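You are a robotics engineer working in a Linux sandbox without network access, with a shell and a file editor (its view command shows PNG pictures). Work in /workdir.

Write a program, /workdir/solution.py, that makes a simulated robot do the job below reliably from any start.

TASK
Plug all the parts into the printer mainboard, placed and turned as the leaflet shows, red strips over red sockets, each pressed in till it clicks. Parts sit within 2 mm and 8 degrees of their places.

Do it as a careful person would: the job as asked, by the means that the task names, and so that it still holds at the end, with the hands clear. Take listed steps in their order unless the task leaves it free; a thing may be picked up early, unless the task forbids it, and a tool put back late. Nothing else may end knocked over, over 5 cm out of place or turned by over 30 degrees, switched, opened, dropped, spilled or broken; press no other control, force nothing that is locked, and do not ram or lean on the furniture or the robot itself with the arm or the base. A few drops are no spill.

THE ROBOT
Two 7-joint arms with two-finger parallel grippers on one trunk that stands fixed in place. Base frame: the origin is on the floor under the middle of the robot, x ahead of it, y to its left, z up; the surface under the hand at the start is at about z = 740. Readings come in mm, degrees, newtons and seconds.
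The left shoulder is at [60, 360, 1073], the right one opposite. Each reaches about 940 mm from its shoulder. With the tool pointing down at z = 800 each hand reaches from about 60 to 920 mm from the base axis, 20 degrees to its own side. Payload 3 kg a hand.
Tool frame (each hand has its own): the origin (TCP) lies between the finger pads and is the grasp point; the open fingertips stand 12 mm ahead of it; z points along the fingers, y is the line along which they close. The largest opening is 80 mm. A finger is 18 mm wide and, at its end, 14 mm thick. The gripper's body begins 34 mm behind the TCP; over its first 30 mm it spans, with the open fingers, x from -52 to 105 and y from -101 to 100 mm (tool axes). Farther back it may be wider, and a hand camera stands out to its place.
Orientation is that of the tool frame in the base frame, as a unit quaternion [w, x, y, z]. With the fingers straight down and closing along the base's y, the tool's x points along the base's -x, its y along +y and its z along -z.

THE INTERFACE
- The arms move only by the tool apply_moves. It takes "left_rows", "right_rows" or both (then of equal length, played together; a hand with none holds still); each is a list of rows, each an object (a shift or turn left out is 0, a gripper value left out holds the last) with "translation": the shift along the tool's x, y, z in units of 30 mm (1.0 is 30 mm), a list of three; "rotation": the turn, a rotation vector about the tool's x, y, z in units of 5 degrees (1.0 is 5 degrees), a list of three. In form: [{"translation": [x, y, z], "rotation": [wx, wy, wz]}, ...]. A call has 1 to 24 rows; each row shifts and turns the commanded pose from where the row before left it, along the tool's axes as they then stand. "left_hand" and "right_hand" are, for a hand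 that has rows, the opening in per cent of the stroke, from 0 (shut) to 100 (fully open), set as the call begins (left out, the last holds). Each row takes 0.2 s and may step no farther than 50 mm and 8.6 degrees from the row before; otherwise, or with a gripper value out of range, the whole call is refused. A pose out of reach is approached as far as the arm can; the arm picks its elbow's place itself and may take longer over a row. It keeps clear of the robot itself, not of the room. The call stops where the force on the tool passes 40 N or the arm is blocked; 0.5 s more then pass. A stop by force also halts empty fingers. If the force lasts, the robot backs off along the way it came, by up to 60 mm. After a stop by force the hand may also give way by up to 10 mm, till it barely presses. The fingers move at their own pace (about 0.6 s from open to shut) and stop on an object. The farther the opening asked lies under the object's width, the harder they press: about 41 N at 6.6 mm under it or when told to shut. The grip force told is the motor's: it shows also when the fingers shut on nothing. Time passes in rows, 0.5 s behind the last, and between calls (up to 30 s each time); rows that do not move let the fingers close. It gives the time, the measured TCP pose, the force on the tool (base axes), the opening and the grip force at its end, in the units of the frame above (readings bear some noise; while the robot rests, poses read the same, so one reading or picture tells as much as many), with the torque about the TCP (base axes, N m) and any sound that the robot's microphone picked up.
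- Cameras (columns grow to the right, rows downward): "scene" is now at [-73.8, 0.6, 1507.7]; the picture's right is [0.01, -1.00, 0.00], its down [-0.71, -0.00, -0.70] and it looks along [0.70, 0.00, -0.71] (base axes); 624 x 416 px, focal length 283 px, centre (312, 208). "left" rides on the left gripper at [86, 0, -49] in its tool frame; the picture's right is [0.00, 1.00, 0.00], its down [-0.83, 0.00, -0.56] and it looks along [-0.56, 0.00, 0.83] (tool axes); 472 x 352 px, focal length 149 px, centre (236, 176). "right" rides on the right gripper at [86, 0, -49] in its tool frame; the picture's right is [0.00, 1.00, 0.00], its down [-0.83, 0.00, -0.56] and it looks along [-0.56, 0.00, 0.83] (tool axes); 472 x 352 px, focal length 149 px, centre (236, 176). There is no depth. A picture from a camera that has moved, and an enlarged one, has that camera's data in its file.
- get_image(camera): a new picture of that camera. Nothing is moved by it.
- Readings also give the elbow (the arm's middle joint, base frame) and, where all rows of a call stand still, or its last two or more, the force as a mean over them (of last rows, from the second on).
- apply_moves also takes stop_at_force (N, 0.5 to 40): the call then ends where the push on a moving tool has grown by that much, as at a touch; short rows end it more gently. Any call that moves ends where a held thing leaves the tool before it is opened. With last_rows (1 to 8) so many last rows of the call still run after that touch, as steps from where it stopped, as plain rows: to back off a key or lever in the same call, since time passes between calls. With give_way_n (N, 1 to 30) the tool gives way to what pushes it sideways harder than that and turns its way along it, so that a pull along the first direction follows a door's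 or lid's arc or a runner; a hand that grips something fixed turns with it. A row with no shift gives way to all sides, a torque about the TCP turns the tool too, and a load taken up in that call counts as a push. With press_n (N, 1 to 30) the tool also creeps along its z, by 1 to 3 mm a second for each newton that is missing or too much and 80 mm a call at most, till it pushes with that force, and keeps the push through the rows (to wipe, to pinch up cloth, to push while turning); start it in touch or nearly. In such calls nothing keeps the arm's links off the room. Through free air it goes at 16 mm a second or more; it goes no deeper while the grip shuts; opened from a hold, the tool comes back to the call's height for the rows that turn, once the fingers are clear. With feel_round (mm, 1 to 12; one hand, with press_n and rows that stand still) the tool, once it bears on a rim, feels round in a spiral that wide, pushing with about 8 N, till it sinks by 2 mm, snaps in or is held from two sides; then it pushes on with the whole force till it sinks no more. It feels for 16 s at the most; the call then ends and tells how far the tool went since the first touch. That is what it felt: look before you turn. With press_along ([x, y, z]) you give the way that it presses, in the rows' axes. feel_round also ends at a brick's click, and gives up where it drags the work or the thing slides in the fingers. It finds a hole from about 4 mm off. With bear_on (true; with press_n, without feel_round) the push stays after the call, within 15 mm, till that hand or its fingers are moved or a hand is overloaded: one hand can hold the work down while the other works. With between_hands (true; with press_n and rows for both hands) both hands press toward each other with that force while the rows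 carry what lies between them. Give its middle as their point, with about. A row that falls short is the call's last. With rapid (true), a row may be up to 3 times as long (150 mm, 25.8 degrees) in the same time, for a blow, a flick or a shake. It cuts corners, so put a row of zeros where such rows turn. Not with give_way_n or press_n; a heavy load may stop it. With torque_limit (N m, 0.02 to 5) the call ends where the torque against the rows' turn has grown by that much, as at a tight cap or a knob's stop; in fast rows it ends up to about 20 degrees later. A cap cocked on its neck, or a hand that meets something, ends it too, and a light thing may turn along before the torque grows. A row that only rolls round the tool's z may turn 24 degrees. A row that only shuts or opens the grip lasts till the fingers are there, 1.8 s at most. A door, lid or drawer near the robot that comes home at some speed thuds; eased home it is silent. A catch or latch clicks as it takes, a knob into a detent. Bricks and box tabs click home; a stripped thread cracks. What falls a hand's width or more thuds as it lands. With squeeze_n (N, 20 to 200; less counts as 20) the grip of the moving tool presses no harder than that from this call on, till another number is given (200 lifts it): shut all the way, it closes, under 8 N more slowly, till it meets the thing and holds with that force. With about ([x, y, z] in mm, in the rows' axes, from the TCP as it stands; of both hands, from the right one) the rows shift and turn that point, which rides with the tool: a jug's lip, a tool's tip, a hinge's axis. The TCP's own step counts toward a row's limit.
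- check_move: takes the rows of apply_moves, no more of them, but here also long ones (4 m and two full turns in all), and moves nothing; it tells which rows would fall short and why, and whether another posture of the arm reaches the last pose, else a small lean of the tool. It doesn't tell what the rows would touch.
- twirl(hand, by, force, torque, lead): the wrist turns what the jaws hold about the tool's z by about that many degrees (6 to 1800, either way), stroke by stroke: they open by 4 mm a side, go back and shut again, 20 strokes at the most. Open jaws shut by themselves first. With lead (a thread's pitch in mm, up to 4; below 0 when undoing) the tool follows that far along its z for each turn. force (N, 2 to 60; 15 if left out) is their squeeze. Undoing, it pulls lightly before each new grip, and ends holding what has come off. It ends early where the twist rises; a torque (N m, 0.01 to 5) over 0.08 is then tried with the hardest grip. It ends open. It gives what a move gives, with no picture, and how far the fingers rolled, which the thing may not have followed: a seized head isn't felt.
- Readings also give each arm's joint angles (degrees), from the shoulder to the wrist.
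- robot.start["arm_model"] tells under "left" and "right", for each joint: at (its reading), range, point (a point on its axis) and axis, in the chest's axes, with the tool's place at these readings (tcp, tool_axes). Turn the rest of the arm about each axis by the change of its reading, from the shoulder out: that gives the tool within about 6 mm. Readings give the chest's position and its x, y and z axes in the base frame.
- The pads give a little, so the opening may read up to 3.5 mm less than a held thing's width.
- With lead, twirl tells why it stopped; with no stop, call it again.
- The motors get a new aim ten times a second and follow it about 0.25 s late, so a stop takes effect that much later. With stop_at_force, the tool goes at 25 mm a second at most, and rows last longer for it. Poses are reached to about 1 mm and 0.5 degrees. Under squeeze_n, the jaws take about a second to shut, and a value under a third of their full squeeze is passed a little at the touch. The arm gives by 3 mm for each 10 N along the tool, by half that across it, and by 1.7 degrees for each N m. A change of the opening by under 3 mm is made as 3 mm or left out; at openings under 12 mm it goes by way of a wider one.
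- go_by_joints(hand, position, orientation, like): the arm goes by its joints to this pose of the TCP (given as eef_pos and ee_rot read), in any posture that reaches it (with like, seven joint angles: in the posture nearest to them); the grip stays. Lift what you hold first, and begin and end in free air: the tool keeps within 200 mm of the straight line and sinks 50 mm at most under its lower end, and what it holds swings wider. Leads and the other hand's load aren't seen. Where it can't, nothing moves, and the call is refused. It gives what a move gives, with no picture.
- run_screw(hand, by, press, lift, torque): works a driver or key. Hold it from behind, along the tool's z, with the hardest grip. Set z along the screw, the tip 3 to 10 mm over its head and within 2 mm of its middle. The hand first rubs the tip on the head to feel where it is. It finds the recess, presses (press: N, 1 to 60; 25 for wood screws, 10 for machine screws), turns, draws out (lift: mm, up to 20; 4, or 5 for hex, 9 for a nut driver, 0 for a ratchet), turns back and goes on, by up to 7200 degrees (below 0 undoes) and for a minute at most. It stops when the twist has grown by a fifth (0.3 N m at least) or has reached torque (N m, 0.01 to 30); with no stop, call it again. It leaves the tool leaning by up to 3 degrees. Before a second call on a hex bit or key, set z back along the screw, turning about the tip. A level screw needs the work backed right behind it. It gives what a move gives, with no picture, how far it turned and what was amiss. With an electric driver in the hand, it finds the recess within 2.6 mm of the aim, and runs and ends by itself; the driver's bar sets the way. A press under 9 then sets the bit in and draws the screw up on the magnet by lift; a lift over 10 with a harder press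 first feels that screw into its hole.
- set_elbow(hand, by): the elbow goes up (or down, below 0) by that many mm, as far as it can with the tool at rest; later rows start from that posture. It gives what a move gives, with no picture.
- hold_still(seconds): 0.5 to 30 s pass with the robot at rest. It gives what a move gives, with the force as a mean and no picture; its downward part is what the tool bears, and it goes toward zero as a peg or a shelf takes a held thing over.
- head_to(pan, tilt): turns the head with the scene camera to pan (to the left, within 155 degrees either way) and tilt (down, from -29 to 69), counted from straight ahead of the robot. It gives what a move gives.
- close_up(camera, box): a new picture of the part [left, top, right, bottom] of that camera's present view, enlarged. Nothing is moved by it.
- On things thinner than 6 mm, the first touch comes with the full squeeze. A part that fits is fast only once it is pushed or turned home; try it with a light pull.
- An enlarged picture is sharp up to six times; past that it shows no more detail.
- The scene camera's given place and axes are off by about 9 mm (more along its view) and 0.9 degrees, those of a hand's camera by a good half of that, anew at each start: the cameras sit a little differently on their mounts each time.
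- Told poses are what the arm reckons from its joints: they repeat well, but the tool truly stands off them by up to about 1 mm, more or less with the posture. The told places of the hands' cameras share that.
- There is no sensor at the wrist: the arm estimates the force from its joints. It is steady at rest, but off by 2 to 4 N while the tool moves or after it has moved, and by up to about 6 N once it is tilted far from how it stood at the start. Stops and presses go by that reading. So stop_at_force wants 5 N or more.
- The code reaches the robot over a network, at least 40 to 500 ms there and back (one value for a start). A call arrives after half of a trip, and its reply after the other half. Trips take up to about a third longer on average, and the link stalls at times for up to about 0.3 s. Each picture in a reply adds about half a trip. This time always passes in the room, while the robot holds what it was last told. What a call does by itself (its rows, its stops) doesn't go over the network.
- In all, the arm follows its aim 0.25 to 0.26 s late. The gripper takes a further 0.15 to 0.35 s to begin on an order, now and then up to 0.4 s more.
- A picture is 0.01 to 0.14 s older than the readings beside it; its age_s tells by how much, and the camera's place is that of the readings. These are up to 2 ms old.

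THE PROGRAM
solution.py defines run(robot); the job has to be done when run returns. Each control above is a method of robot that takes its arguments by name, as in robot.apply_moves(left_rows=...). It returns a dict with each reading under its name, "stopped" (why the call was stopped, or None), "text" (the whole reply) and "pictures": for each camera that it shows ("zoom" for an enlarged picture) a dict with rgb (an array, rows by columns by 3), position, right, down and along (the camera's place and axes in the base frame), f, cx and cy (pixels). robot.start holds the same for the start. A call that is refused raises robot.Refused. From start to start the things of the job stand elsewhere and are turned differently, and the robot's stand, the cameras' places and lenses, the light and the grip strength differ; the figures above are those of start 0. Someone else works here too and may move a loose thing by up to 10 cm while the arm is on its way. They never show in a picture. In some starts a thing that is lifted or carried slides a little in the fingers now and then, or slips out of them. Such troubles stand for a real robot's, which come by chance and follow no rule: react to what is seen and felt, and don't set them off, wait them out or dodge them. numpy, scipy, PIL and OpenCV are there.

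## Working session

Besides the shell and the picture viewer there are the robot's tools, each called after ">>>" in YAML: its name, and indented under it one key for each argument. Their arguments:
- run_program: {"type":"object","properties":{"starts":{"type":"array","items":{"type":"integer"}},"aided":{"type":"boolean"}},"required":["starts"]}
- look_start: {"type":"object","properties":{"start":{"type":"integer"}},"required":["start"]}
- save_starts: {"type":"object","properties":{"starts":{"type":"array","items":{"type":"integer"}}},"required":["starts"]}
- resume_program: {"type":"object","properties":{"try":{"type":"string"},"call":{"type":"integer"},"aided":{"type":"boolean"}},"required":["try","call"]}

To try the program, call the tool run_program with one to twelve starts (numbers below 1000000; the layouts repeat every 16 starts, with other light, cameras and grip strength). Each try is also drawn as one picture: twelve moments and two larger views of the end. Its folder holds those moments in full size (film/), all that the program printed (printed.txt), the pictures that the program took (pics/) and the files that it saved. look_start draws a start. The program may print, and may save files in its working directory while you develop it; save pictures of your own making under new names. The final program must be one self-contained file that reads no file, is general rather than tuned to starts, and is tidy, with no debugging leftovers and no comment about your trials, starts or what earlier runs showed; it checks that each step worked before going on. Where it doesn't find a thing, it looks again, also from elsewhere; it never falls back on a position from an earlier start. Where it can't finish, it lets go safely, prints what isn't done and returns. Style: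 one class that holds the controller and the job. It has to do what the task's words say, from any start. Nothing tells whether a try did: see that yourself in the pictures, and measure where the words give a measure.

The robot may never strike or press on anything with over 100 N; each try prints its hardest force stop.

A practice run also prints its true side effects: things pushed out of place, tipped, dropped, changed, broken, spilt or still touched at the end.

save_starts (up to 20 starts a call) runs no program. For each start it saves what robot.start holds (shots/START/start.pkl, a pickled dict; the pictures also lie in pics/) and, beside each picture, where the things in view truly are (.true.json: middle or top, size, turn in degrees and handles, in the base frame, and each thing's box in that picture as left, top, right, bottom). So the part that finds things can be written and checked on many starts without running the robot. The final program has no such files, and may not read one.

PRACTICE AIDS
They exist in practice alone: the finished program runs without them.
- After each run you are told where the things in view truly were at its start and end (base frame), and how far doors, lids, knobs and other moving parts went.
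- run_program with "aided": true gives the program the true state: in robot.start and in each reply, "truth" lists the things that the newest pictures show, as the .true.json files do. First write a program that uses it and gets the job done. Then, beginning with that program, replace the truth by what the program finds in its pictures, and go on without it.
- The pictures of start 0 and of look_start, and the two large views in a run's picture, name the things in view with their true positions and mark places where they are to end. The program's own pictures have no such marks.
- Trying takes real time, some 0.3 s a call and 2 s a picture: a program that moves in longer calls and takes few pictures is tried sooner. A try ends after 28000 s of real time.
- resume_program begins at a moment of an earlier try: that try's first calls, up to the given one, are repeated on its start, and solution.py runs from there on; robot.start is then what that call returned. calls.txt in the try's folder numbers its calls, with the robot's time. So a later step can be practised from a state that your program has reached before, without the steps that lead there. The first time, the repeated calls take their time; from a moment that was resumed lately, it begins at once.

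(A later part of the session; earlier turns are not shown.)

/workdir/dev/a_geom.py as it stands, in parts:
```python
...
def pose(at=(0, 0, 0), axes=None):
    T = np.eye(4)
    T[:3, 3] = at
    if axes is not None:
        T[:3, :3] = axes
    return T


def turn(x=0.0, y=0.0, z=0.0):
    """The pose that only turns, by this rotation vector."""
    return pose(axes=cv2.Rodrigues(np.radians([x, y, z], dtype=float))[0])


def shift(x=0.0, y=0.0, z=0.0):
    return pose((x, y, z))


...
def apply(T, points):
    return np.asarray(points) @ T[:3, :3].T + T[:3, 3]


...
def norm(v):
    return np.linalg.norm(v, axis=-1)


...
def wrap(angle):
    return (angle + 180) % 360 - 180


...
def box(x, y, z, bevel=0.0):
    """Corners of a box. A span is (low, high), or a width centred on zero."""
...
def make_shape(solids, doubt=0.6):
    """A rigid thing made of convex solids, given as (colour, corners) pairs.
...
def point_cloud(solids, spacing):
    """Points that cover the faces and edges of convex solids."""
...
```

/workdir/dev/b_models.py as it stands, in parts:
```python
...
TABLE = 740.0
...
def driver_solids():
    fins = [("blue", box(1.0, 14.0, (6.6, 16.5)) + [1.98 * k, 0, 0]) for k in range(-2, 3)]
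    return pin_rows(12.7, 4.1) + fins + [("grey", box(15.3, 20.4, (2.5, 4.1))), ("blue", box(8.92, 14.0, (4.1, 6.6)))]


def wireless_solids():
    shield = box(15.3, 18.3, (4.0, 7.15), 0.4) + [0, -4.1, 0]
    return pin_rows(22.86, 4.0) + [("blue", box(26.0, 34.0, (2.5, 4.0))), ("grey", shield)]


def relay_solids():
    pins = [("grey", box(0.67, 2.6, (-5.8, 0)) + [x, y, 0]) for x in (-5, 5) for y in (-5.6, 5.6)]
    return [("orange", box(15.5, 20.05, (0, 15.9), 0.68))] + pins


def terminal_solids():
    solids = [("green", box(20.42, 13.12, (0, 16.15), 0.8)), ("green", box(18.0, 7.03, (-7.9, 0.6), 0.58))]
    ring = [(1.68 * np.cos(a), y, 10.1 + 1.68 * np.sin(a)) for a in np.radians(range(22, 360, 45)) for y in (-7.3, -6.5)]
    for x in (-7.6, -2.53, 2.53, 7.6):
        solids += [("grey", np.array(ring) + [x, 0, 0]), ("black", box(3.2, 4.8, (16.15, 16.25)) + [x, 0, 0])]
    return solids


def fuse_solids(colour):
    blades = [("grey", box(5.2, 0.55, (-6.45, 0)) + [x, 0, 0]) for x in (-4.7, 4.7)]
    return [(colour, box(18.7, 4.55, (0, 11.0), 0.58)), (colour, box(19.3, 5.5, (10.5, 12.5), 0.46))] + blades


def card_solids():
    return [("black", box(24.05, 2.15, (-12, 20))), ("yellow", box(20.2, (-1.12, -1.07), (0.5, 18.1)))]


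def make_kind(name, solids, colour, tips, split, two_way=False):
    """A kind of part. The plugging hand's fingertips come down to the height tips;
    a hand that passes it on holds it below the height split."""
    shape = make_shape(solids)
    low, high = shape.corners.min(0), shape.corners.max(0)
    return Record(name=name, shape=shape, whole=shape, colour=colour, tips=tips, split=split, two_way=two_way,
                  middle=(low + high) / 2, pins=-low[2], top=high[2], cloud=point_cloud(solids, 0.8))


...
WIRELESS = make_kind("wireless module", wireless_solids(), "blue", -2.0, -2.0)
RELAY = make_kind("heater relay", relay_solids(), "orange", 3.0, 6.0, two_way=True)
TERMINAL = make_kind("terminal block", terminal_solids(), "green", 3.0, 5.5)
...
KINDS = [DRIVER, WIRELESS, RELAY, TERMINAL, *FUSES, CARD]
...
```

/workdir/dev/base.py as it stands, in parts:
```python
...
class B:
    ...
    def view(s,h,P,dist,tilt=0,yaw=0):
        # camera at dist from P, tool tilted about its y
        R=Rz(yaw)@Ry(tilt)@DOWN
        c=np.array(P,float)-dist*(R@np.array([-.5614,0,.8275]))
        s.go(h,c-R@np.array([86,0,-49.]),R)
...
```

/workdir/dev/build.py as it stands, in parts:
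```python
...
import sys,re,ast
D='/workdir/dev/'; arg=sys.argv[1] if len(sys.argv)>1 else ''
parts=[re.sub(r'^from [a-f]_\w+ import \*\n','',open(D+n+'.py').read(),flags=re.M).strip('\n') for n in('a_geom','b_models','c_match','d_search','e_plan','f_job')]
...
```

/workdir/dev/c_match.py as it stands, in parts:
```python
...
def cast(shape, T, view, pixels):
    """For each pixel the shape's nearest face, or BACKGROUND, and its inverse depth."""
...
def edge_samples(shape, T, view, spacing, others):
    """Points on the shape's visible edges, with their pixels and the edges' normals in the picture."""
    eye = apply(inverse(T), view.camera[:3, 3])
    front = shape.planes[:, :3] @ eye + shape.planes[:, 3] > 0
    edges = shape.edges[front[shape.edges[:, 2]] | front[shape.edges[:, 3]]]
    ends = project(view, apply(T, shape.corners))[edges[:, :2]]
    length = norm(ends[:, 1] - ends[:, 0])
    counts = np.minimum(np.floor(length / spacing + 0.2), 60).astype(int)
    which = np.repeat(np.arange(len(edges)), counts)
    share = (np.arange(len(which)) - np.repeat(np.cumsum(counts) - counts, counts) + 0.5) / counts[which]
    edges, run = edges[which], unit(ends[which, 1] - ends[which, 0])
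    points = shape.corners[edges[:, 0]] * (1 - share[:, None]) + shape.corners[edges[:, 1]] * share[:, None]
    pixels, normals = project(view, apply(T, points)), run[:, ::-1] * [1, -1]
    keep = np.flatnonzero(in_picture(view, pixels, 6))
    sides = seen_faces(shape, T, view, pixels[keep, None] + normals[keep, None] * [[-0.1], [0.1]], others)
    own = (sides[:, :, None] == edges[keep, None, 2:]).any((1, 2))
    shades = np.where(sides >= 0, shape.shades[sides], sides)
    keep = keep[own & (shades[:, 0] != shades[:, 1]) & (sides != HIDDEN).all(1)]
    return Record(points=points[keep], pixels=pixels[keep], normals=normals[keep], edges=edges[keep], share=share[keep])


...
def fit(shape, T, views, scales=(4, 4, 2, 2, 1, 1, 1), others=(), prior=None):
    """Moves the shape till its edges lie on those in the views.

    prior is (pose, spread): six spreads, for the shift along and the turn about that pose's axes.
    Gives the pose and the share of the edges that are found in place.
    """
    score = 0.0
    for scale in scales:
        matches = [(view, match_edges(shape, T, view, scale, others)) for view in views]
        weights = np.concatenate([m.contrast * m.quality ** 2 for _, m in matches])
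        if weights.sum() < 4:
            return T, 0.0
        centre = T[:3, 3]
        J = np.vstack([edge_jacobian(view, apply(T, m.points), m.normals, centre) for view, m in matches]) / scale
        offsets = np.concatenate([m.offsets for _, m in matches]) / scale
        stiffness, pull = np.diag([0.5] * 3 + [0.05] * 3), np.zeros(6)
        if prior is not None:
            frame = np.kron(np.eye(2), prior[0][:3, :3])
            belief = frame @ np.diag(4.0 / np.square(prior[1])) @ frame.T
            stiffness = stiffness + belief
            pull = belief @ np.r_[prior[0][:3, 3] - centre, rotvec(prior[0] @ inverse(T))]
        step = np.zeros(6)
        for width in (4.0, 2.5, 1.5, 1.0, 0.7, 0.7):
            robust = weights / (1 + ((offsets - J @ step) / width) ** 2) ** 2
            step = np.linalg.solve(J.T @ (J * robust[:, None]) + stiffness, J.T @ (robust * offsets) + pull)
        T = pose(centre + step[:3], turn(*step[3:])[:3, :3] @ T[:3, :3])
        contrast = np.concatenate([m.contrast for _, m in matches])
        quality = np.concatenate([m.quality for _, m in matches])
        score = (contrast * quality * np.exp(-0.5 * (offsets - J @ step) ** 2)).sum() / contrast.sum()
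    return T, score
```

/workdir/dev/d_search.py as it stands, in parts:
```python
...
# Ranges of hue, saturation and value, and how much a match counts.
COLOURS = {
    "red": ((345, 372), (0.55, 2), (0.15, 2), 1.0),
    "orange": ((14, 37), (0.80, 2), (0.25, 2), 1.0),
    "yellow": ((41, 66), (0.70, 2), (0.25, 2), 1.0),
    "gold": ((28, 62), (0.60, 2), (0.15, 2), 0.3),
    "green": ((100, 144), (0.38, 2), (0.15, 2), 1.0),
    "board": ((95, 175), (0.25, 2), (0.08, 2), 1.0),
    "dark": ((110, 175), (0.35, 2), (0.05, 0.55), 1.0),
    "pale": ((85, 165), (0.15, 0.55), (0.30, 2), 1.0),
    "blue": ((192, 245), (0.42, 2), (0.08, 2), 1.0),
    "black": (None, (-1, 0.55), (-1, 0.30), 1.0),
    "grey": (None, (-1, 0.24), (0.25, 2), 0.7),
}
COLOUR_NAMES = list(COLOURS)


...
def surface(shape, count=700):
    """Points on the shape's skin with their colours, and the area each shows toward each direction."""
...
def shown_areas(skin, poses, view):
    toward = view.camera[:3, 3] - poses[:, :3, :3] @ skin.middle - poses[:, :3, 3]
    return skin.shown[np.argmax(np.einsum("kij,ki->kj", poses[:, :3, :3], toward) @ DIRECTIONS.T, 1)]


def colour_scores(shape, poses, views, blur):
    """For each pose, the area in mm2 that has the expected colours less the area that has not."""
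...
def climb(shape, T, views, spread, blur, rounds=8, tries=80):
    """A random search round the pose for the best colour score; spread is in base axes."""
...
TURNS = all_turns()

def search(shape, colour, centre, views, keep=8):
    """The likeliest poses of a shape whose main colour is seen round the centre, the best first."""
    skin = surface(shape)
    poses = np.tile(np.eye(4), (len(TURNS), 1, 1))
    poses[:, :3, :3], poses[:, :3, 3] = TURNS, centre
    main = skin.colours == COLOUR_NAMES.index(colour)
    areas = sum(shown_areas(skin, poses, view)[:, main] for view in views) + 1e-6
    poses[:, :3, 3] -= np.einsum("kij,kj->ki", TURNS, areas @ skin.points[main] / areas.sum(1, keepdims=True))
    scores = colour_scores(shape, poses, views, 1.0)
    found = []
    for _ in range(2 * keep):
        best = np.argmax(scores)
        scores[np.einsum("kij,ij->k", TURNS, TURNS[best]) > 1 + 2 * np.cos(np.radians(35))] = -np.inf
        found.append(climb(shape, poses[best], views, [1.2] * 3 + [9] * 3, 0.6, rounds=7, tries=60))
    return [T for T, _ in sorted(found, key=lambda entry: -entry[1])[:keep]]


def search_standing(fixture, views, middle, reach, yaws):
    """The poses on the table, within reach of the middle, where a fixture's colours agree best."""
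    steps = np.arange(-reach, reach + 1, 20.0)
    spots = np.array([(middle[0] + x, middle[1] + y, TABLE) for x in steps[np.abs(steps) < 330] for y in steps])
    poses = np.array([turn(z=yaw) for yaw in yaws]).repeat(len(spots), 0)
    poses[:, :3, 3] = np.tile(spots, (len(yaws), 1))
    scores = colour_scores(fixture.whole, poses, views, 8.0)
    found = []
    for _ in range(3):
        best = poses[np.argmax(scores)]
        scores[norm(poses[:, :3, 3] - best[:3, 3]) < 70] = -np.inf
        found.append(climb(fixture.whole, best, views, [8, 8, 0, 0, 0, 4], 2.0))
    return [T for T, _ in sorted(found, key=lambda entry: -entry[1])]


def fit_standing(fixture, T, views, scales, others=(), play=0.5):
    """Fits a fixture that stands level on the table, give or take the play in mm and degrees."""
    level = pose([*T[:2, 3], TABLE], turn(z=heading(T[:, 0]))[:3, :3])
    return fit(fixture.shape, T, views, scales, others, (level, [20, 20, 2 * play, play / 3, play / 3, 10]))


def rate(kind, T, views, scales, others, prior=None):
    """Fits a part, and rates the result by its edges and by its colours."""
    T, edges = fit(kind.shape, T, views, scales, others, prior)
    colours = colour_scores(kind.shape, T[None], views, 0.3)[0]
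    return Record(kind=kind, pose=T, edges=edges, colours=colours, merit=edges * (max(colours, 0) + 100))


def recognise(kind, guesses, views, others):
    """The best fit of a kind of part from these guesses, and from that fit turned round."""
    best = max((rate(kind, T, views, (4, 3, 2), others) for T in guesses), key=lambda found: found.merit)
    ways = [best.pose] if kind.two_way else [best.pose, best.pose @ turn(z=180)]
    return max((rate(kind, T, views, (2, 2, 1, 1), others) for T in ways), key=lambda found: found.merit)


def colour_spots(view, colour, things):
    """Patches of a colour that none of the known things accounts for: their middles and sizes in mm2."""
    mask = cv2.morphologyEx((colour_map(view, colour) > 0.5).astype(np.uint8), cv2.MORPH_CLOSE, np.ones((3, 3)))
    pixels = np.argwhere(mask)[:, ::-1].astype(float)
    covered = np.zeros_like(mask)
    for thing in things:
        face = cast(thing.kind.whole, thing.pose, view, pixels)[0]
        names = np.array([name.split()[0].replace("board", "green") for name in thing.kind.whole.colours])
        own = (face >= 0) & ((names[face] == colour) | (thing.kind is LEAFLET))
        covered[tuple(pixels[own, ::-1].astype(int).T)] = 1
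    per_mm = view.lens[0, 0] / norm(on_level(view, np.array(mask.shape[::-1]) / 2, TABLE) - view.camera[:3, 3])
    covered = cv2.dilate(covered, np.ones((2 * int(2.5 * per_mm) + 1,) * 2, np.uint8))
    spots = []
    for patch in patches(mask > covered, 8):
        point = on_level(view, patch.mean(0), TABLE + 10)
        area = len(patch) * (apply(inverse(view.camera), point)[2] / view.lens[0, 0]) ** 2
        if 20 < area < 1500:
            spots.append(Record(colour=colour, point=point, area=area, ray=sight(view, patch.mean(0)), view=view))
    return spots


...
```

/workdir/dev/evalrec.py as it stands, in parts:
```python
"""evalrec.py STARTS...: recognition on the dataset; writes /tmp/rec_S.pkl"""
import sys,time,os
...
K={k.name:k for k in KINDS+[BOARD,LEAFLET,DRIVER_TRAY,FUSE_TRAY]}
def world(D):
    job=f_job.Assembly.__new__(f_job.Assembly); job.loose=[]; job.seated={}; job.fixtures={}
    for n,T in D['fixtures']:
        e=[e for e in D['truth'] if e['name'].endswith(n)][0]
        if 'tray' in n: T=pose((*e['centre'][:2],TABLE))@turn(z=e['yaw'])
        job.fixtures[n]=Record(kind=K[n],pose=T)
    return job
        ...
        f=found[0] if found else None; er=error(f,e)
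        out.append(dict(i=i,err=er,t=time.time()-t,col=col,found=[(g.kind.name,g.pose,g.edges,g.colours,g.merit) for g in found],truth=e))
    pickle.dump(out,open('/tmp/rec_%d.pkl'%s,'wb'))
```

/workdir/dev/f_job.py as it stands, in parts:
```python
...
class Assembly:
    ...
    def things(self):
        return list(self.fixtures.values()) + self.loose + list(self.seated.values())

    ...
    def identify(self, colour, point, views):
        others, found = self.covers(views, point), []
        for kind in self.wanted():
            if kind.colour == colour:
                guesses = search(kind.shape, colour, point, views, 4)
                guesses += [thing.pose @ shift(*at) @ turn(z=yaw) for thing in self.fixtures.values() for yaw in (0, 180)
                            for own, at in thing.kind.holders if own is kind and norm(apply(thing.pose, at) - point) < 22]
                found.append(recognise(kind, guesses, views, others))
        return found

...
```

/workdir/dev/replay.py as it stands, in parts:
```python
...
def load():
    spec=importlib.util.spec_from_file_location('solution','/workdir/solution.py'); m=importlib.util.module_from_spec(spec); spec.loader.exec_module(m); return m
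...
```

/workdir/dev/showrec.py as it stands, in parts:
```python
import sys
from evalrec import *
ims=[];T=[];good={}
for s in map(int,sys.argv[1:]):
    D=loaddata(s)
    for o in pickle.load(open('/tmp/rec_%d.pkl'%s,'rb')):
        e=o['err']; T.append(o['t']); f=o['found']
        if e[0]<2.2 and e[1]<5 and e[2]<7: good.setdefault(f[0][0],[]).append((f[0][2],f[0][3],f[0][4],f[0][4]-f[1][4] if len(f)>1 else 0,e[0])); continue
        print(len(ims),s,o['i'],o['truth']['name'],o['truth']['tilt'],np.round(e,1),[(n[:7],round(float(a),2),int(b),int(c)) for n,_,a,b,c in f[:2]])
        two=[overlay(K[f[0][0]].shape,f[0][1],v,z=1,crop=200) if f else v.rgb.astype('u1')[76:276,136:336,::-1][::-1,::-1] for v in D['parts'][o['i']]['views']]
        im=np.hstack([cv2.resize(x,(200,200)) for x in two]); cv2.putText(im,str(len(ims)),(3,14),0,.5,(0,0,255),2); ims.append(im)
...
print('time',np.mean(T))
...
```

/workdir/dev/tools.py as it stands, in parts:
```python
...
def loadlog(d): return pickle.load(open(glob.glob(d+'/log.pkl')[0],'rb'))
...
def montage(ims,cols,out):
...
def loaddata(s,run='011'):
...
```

View /tmp/m.png

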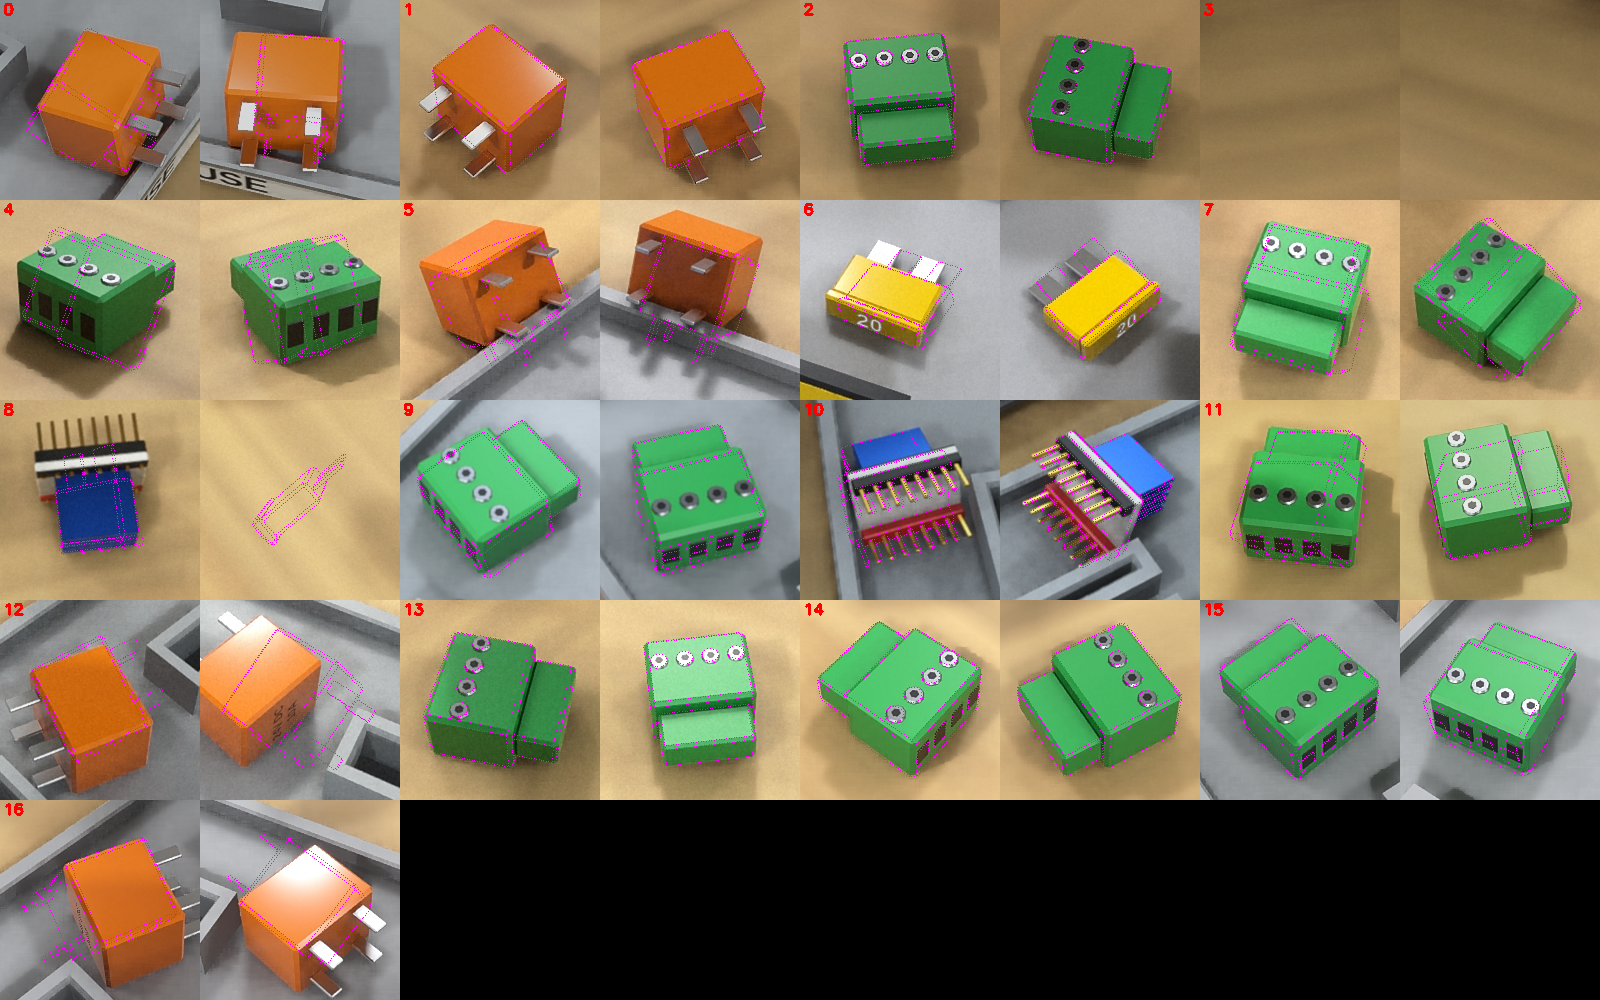

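```bash
cd /workdir/dev && cat > /tmp/col.py <<'E'
import sys; sys.path.insert(0,'/workdir/dev')
from evalrec import *
import collections
S=collections.defaultdict(list); rnd=np.random.default_rng(0)
for s in range(32,44):
    D=loaddata(s); job=world(D)
    for o in pickle.load(open('/tmp/rec_%d.pkl'%s,'rb')):
        if not o['found'] : continue
        good=o['err'][0]<2.2 and o['found'][0][2]>.5
        n,T=o['found'][0][:2]; sh=K[n].shape
        for v in D['parts'][o['i']]['views']:
            px=np.argwhere(np.ones((352,472)))[:,::-1].astype(float)
            face=cast(sh,T,v,px)[0].reshape(352,472)
            hsv=cv2.cvtColor(cv2.GaussianBlur(v.rgb,(0,0),.7)/255,cv2.COLOR_RGB2HSV)
            names=np.where(face>=0,sh.colours[face],'bg')
            if not good:
                if n=='heater relay':
                    m=cv2.erode((names=='orange').astype('u1'),np.ones((35,35)))>0; x=hsv[m]; S['orange'].append(x[rnd.integers(len(x),size=300)])
                continue
            for c in set(names.ravel()):
                m=cv2.erode((names==c).astype('u1'),np.ones((3,3) if c!='bg' else (7,7)))>0
                if c=='bg':
                    for t in job.things(): m&=cast(t.kind.whole,t.pose,v,px)[0].reshape(352,472)<0
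                    near=m&(cv2.dilate((face>=0).astype('u1'),np.ones((50,50)))>0)
                    m=near
                x=hsv[m]
                if len(x): S[c].append(x[rnd.integers(len(x),size=300 if c!='bg' else 100)])
S={c:np.vstack(x) for c,x in S.items()}
pickle.dump(S,open('/tmp/col.pkl','wb'))
im=np.full((520,1500,3),255,'u1')
col=dict(bg=(150,150,150),orange=(0,120,255),yellow=(0,200,200),red=(0,0,200),gold=(0,90,90),green=(0,160,0),blue=(200,0,0))
for c in col:
    h,s_,v=S[c].T; h=wrap(h-100)+100
    for a,b in zip(h,s_):
        x=int((a+30)*7) if a<80 else int(770+(a-80)*2.5)
        if 0<=x<1200: im[int(505-500*b),x]=col[c]
for a in range(-20,80,10): cv2.putText(im,str(a),((a+30)*7,517),0,.4,(0,0,0))
for a in range(80,260,20): cv2.putText(im,str(a),(int(770+(a-80)*2.5),517),0,.4,(0,0,0))
for b in np.arange(0,1.01,.2): cv2.putText(im,'%.1f'%b,(0,int(510-500*b)),0,.4,(0,0,0))
for c,k in(('black',(0,0,0)),('grey',(200,0,200))):
    for _,a,b in S[c][::2]: im[int(505-500*min(b,1)),int(1230+260*a)]=k
cv2.imwrite('/tmp/m.png',im)
E
python3 /tmp/col.py
```

```text
(no output)
```

View /tmp/m.png

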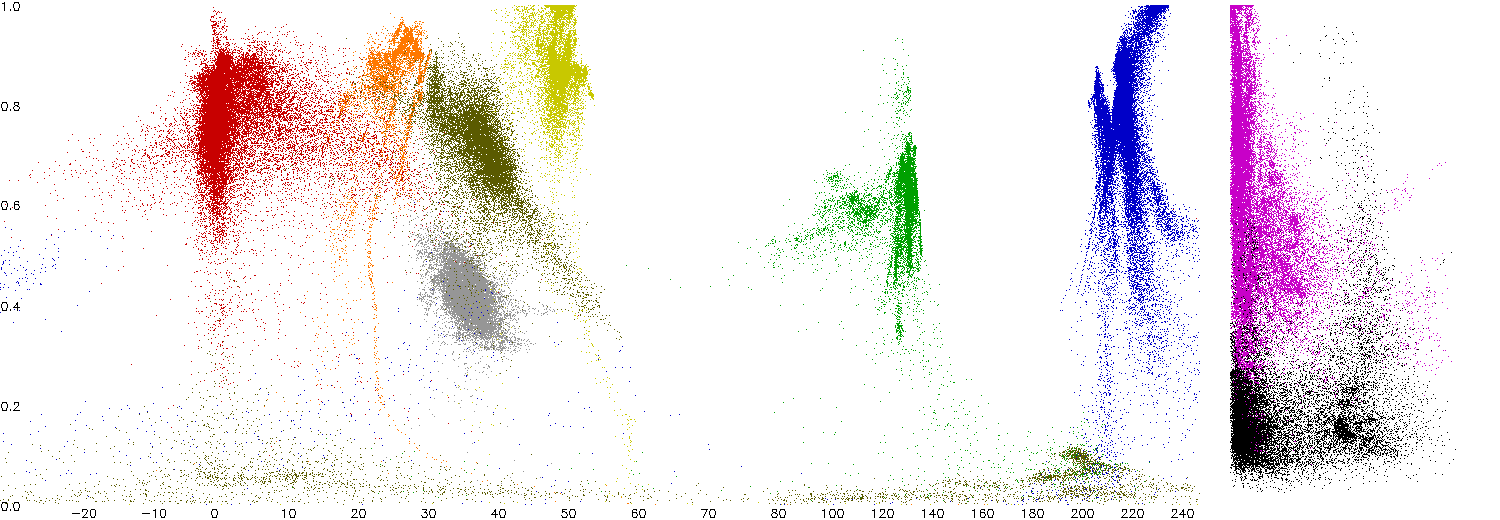

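```bash
cd /workdir/dev && python3 - <<'E'
from evalrec import *
W=[]
for s in range(32,44):
    D=loaddata(s); job=world(D); w=[]
    for p in D['parts']:
        for v in p['views']:
            hsv=cv2.cvtColor(cv2.GaussianBlur(v.rgb,(0,0),.7)/255,cv2.COLOR_RGB2HSV)[::4,::4]
            m=np.ones(hsv.shape[:2],bool); m[10:-10,22:-22]=False; x=hsv[m]; x=x[(x[:,0]>20)&(x[:,0]<60)&(x[:,1]>.2)]
            if len(x)>3000: w.append(np.r_[np.percentile(x[:,0],[1,50,99]),np.percentile(x[:,1],[50,99.5])])
    w=np.array(w); print(s,w.min(0),w.max(0))
E
```

```text
32 [31.31 34.85 37.2   0.4   0.47] [34.83 37.28 40.16  0.45  0.78]
33 [31.73 33.65 36.06  0.37  0.4 ] [34.49 37.07 39.7   0.47  0.52]
34 [33.57 36.53 38.4   0.36  0.41] [36.07 39.43 41.96  0.44  0.5 ]
35 [29.88 34.49 36.05  0.4   0.45] [34.47 36.86 39.61  0.49  0.94]
36 [35.7  38.06 41.08  0.35  0.38] [38.   40.06 42.88  0.4   0.49]
37 [27.44 31.21 32.74  0.35  0.39] [33.69 37.26 41.07  0.47  0.56]
38 [30.91 36.99 38.9   0.33  0.36] [40.68 45.09 47.69  0.45  0.69]
39 [32.13 37.5  40.44  0.33  0.38] [37.03 41.35 51.    0.41  0.93]
40 [33.27 37.18 39.33  0.39  0.43] [37.27 41.12 43.56  0.48  0.59]
41 [33.2  35.56 38.67  0.37  0.4 ] [36.53 39.16 41.42  0.44  0.54]
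42 [29.54 34.23 36.65  0.39  0.42] [33.98 37.07 39.6   0.49  0.6 ]
43 [31.8  36.17 38.36  0.37  0.42] [35.03 39.36 41.74  0.45  0.57]
```

```bash
cd /workdir/dev && python3 - <<'E'
s=open('d_search.py').read()
s=s.replace(s[s.index('COLOURS = {'):s.index('COLOUR_NAMES')],'''COLOURS = {
    "red": ((343, 372), (0.45, 2), (0.12, 2), 1.0),
    "orange": ((13, 35), (0.62, 2), (0.15, 2), 1.0),
    "yellow": ((39, 66), (0.63, 2), (0.20, 2), 1.0),
    "gold": ((28, 62), (0.56, 2), (0.15, 2), 0.3),
    "green": ((88, 150), (0.30, 2), (0.10, 2), 1.0),
    "board": ((95, 175), (0.25, 2), (0.08, 2), 1.0),
    "dark": ((110, 175), (0.35, 2), (0.05, 0.55), 1.0),
    "pale": ((85, 165), (0.15, 0.55), (0.30, 2), 1.0),
    "blue": ((190, 250), (0.36, 2), (0.08, 2), 1.0),
    "black": (None, (-1, 0.60), (-1, 0.30), 1.0),
    "grey": (None, (-1, 0.24), (0.25, 2), 0.7),
    "metal": (None, (-1, 0.28), (-1, 2), 0.7),
}
''')
s=s.replace(s[s.index('def search(shape'):s.index('def search_standing')],'''def search(kind, centre, views, keep):
    """Likely poses of a part whose main colour is seen round the centre: lying in each of its ways, or turned anyhow."""
    skin = surface(kind.shape)
    main = skin.colours == COLOUR_NAMES.index(kind.colour)
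    lying = [np.array([(turn(z=yaw) @ rest)[:3, :3] for yaw in range(0, 360, 10)]) for rest in kind.rests]
    found = []
    for turns, count, tilt in [(TURNS, keep, 9)] + [(turns, 2, 0) for turns in lying]:
        poses = np.tile(np.eye(4), (len(turns), 1, 1))
        poses[:, :3, :3], poses[:, :3, 3] = turns, centre
        areas = sum(shown_areas(skin, poses, view)[:, main] for view in views) + 1e-6
        poses[:, :3, 3] -= np.einsum("kij,kj->ki", turns, areas @ skin.points[main] / areas.sum(1, keepdims=True))
        scores = colour_scores(kind.shape, poses, views, 1.0)
        for _ in range(count):
            best = np.argmax(scores)
            scores[np.einsum("kij,ij->k", turns, turns[best]) > 1 + 2 * np.cos(np.radians(40))] = -np.inf
            found.append(climb(kind.shape, poses[best], views, [1.5] * 3 + [tilt, tilt, 9], 0.6, rounds=7, tries=60))
    return [T for T, _ in sorted(found, key=lambda entry: -entry[1])[:keep]]


''')
s=s.replace(s[s.index('def rate('):s.index('def colour_spots')],'''def rate(kind, T, views, scales, others, prior=None):
    """Fits a part, and rates the result by its edges and by its colours."""
    found = fit(kind.shape, T, views, scales, others, prior)
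    found.kind, found.colours = kind, colour_scores(kind.shape, found.pose[None], views, 0.3)[0]
    found.sunk = max(TABLE - 1.5 - apply(found.pose, kind.shape.corners)[:, 2].min(), 0)
    found.merit = found.share * (found.length + 0.5 * max(found.colours, 0)) / (1 + found.sunk / 5)
    return found


def best_of(fits):
    return max(fits, key=lambda found: found.merit)


def recognise(kind, guesses, views, others):
    """The best fit of a kind of part from these guesses, and from the poses that look much like the best."""
    rough = sorted((rate(kind, T, views, (4, 3, 2), others) for T in guesses), key=lambda found: -found.merit)
    rough = rough[:2] + [rate(kind, rough[0].pose @ twin, views, (4, 3, 2), others) for twin in kind.twins]
    rough.sort(key=lambda found: -found.merit)
    return best_of(rate(kind, found.pose, views, (2, 2, 1, 1), others) for found in rough[:3])


''')
s=s.replace('''    return fit(fixture.shape, T, views, scales, others, (level, [20, 20, 2 * play, play / 3, play / 3, 10]))''','''    return fit(fixture.shape, T, views, scales, others, (level, [20, 20, 2 * play, play / 3, play / 3, 10]))''')
open('d_search.py','w').write(s)

s=open('c_match.py').read()
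s=s.replace('''    Gives the pose and the share of the edges that are found in place.
    """
    score = 0.0
''','''    Gives the pose, with the share and the length of the edges that are found in place.
    """
    share = length = 0.0
''').replace("            return T, 0.0\n","            return Record(pose=T, share=0.0, length=0.0)\n")
s=s.replace('''        quality = np.concatenate([m.quality for _, m in matches])
        score = (contrast * quality * np.exp(-0.5 * (offsets - J @ step) ** 2)).sum() / contrast.sum()
    return T, score''','''        placed = contrast * np.concatenate([m.quality for _, m in matches]) * np.exp(-0.5 * (offsets - J @ step) ** 2)
        share = placed.sum() / contrast.sum()
        length = placed @ np.concatenate([m.spans for _, m in matches]) / len(views)
    return Record(pose=T, share=share, length=length)''')
s=s.replace('''    return Record(points=points[keep], pixels=pixels[keep], normals=normals[keep], edges=edges[keep], share=share[keep])''','''    spans = (length[which] / counts[which] * norm(points - eye) / view.lens[0, 0])[keep]
    return Record(points=points[keep], pixels=pixels[keep], normals=normals[keep], spans=spans)''')
open('c_match.py','w').write(s)

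s=open('b_models.py').read()
s=s.replace('pins = [("grey", box(0.67','pins = [("metal", box(0.67').replace('solids += [("grey", np.array(ring)','solids += [("metal", np.array(ring)').replace('blades = [("grey"','blades = [("metal"')
s=s.replace(s[s.index('def make_kind'):s.index('KINDS =')],'''def resting_poses(solids):
    """The poses in which a thing lies stably on the level z = 0."""
    volumes = [ConvexHull(corners).volume for _, corners in solids]
    centre = np.average([corners.mean(0) for _, corners in solids], 0, volumes)
    corners = np.vstack([corners for _, corners in solids])
    rests = []
    for plane in np.unique(ConvexHull(corners).equations.round(3) + 0.0, axis=0):
        T = pose((0, 0, -plane[3]), Rotation.align_vectors([[0, 0, -1]], [plane[:3]])[0].as_matrix())
        feet = apply(T, corners) - apply(T, centre) * [1, 1, 0]
        if ConvexHull(feet[feet[:, 2] < 0.05, :2]).equations[:, 2].max() < -1.5:
            rests.append(T)
    return rests


def make_kind(name, solids, colour, tips, split, twins=(), two_way=False):
    """A kind of part. The plugging hand's fingertips come down to the height tips; a hand that passes it on
    holds it below the height split. Moved by one of its twins, it looks much the same."""
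    shape = make_shape(solids)
    low, high = shape.corners.min(0), shape.corners.max(0)
    return Record(name=name, shape=shape, whole=shape, colour=colour, tips=tips, split=split, two_way=two_way,
                  twins=list(twins) + [turn(z=180)] * (not two_way), rests=resting_poses(solids), middle=(low + high) / 2,
                  pins=-low[2], top=high[2], cloud=point_cloud(solids, 0.8))


def turned_about(height, *turns):
    return [shift(z=height) @ turn(*angles) @ shift(z=-height) for angles in turns]


PIN_STEPS = [shift(y=2.54), shift(y=-2.54)]
DRIVER = make_kind("stepper driver", driver_solids(), "blue", 5.4, 4.8, PIN_STEPS + [shift(x=2), shift(x=-2)])
WIRELESS = make_kind("wireless module", wireless_solids(), "blue", -2.0, -2.0, PIN_STEPS)
RELAY = make_kind("heater relay", relay_solids(), "orange", 3.0, 6.0, turned_about(8, (0, 90, 0), (0, 180, 0), (0, -90, 0)), True)
TERMINAL = make_kind("terminal block", terminal_solids(), "green", 3.0, 5.5)
FUSES = [make_kind(f"{colour} fuse", fuse_solids(colour), colour, 2.0, 5.0, turned_about(6.25, (0, 180, 0)), True)
         for colour in ("yellow", "blue", "red")]
CARD = make_kind("memory card", card_solids(), "yellow", 5.0, 6.0, turned_about(4, (0, 180, 0)))
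''')
open('b_models.py','w').write(s)
s=open('f_job.py').read()
s=s.replace("search(kind.shape, colour, point, views, 4)","search(kind, point, views, 8)")
open('f_job.py','w').write(s)
s=open('evalrec.py').read().replace("g.edges,g.colours,g.merit","g.share,g.colours,g.merit"); open('evalrec.py','w').write(s)
E
python3 -c "
from e_plan import *
np.set_printoptions(precision=2,suppress=True)
for k in KINDS: print(k.name,[(tuple(T[2,:3].round(2).tolist()),round(float(T[2,3]),1)) for T in k.rests])"
time (python3 evalrec.py 32 33 34 35 36 37 & python3 evalrec.py 38 39 40 41 42 43; wait); python3 showrec.py 32 33 34 35 36 37 38 39 40 41 42 43
```

```text
stepper driver [((0.97, 0.0, -0.26), 8.6), ((0.0, 0.97, -0.25), 10.9), ((0.0, 0.0, 1.0), 6.0), ((-0.0, 0.0, -1.0), 16.5), ((-0.0, -0.97, -0.25), 10.9), ((-0.97, 0.0, -0.26), 8.6)]
wireless module [((0.0, 0.74, 0.67), 10.9), ((0.0, 0.0, 1.0), 6.0), ((-0.0, 0.0, -1.0), 7.2)]
heater relay [((1.0, 0.0, 0.0), 7.8), ((0.0, 1.0, 0.0), 10.0), ((0.0, 0.0, 1.0), 5.8), ((-0.0, 0.0, -1.0), 15.9), ((-0.0, -1.0, 0.0), 10.0), ((-1.0, 0.0, 0.0), 7.8)]
terminal block [((1.0, 0.0, 0.0), 10.2), ((0.0, 1.0, 0.1), 6.5), ((0.0, 1.0, 0.1), 6.5), ((0.0, 0.0, 1.0), 7.9), ((-0.0, 0.0, -1.0), 16.2), ((-0.0, -1.0, 0.0), 6.6), ((-1.0, 0.0, 0.0), 10.2)]
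yellow fuse [((1.0, 0.0, 0.03), 9.3), ((0.0, 1.0, 0.05), 2.2), ((-0.0, 0.0, -1.0), 12.5), ((-0.0, -1.0, 0.05), 2.2), ((-1.0, 0.0, 0.03), 9.3)]
blue fuse [((1.0, 0.0, 0.03), 9.3), ((0.0, 1.0, 0.05), 2.2), ((-0.0, 0.0, -1.0), 12.5), ((-0.0, -1.0, 0.05), 2.2), ((-1.0, 0.0, 0.03), 9.3)]
red fuse [((1.0, 0.0, 0.03), 9.3), ((0.0, 1.0, 0.05), 2.2), ((-0.0, 0.0, -1.0), 12.5), ((-0.0, -1.0, 0.05), 2.2), ((-1.0, 0.0, 0.03), 9.3)]
memory card [((0.0, 1.0, 0.0), 1.1), ((-0.0, -1.0, 0.0), 1.1)]
0 32 4 terminal block 110 [  0.7   0.3 179.4] [('termina', 0.56, 390, 207)]
1 33 5 terminal block 90 [  0.4   0.2 179.8] [('termina', 0.79, 405, 347)]
2 35 3 terminal block 90 [  1.2   0.2 179.9] [('termina', 0.66, 402, 252)]
3 35 4 terminal block 90 [  1.5   0.2 179.7] [('termina', 0.71, 409, 250)]
4 35 6 stepper driver 105 [99 99 99] []
5 37 6 terminal block 90 [  1.    3.7 180. ] [('termina', 0.56, 421, 208)]
6 40 0 terminal block 90 [  0.7   0.1 179.5] [('termina', 0.66, 409, 257)]
7 40 1 terminal block 90 [  0.7   0.1 179.9] [('termina', 0.74, 337, 300)]
8 41 3 terminal block 90 [  1.3   0.3 179.7] [('termina', 0.65, 409, 247)]
9 42 3 terminal block 90 [  1.9   0.8 179.3] [('termina', 0.52, 389, 182)]
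10 43 0 terminal block 90 [  0.7   0.2 179.8] [('termina', 0.74, 414, 309)]
11 43 2 terminal block 90 [  1.2   0.3 179.7] [('termina', 0.7, 417, 284)]
terminal block 13 min [  0.63 349.14 238.55   0.  ] med [  0.77 394.71 292.86   0.     0.74]
blue fuse 12 min [  0.59 130.32  82.65  55.79] med [  0.71 152.51 113.74  86.63   0.55]
memory card 12 min [  0.69 138.79 111.97  66.02] med [  0.84 160.28 161.98 110.79   0.55]
red fuse 12 min [  0.54 163.67  87.79   0.  ] med [  0.64 219.4  150.97   0.     0.83]
heater relay 12 min [  0.5  160.95  99.73   0.  ] med [  0.7  341.94 234.31   0.     0.78]
yellow fuse 12 min [  0.5  110.1  103.31  98.43] med [  0.65 230.59 159.36 152.93   0.78]
stepper driver 59 min [  0.46  22.35 112.54 100.71] med [  0.68 194.34 245.58 214.41   0.54]
wireless module 12 min [  0.6  295.57 248.82 228.36] med [  0.72 444.91 398.08 329.85   0.92]
time 2.145821580520043
real	2m49.080s
user	5m24.980s
sys	0m2.884s
```

View /tmp/m.png

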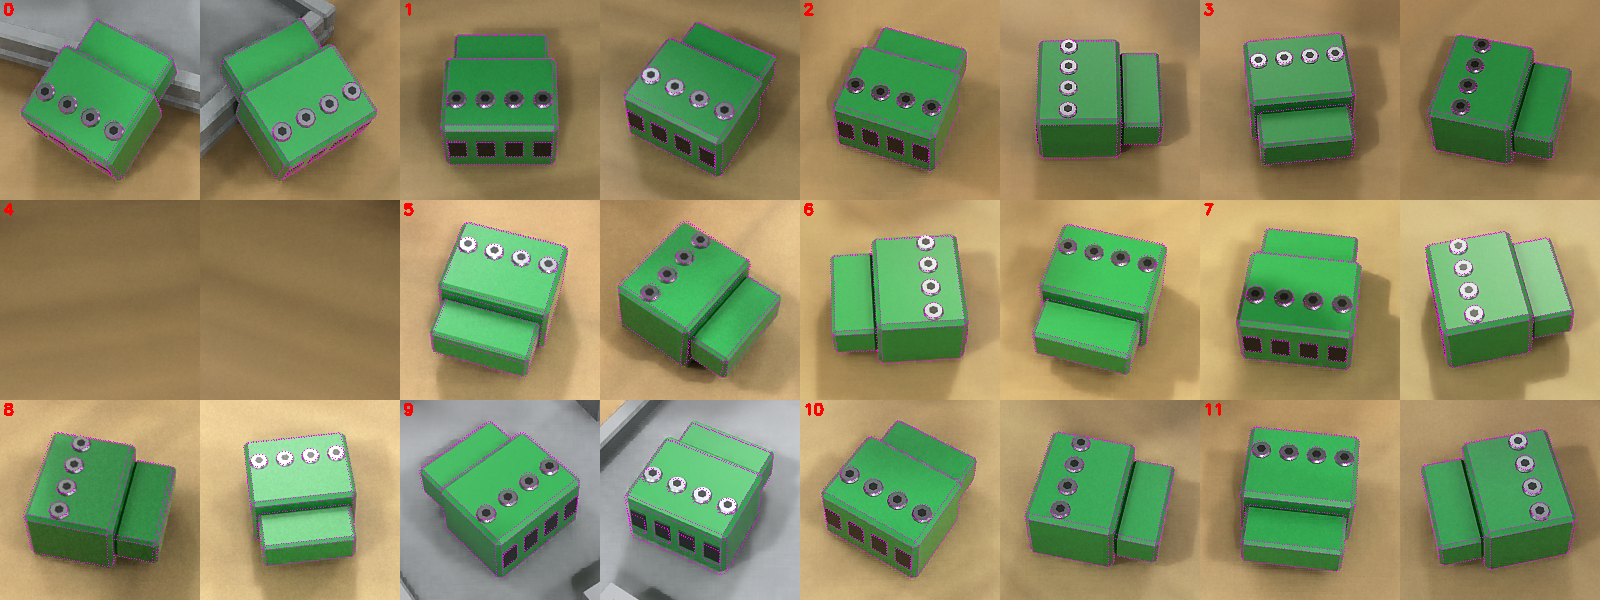

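```bash
cd /workdir/dev && python3 - <<'E'
from evalrec import *
for s in range(32,44):
    for o in pickle.load(open('/tmp/rec_%d.pkl'%s,'rb')):
        if o['truth']['name']=='terminal block': print((s,o['i'],int(o['err'][2]),round(o['found'][0][1][2,1],1)),end=' ')
E
ls ../runs/004_start1 ../runs/005_start1 | head -30
```

```text
(32, 0, 0, np.float64(1.0)) (32, 4, 179, np.float64(-0.9)) (33, 1, 0, np.float64(1.0)) (33, 5, 179, np.float64(-1.0)) (34, 3, 0, np.float64(1.0)) (34, 4, 0, np.float64(1.0)) (35, 3, 179, np.float64(-1.0)) (35, 4, 179, np.float64(-1.0)) (36, 1, 0, np.float64(1.0)) (36, 2, 0, np.float64(1.0)) (37, 0, 0, np.float64(1.0)) (37, 6, 179, np.float64(-1.0)) (38, 0, 0, np.float64(1.0)) (38, 2, 0, np.float64(1.0)) (39, 0, 0, np.float64(1.0)) (39, 1, 0, np.float64(1.0)) (40, 0, 179, np.float64(-1.0)) (40, 1, 179, np.float64(-1.0)) (41, 3, 179, np.float64(-1.0)) (41, 4, 0, np.float64(1.0)) (42, 0, 0, np.float64(1.0)) (42, 3, 179, np.float64(-1.0)) (43, 0, 179, np.float64(-1.0)) (43, 2, 179, np.float64(-1.0)) ../runs/004_start1:
calls.txt
film
film.png
pics
printed.txt
solution.py

../runs/005_start1:
calls.txt
film
film.png
pics
printed.txt
solution.py
```

```bash
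cd /workdir/dev && python3 - <<'E'
from tools import *
L=loadlog('../runs/010_start1'); ims=[]
for n in (168,182,188,218):
    im=L[n][2]['pictures']['zoom']['rgb'][::-1,::-1,::-1][40:330,110:370]
    ims.append(cv2.resize(im,None,fx=1.7,fy=1.7,interpolation=cv2.INTER_CUBIC))
montage(ims,4,'/tmp/m.png')
E
ls ../runs/004_start1/pics | grep png | tr '\n' ' '
```

```text
000_left.png 000_right.png 000_scene.png 005_right.png 006_zoom.png 007_zoom.png 008_zoom.png 009_zoom.png 010_zoom.png 011_zoom.png 012_zoom.png 013_zoom.png 017_right.png 018_zoom.png 019_zoom.png 020_zoom.png 021_zoom.png 022_zoom.png 023_zoom.png 024_zoom.png 026_zoom.png 027_zoom.png 029_zoom.png 030_zoom.png 031_zoom.png 032_zoom.png 
```

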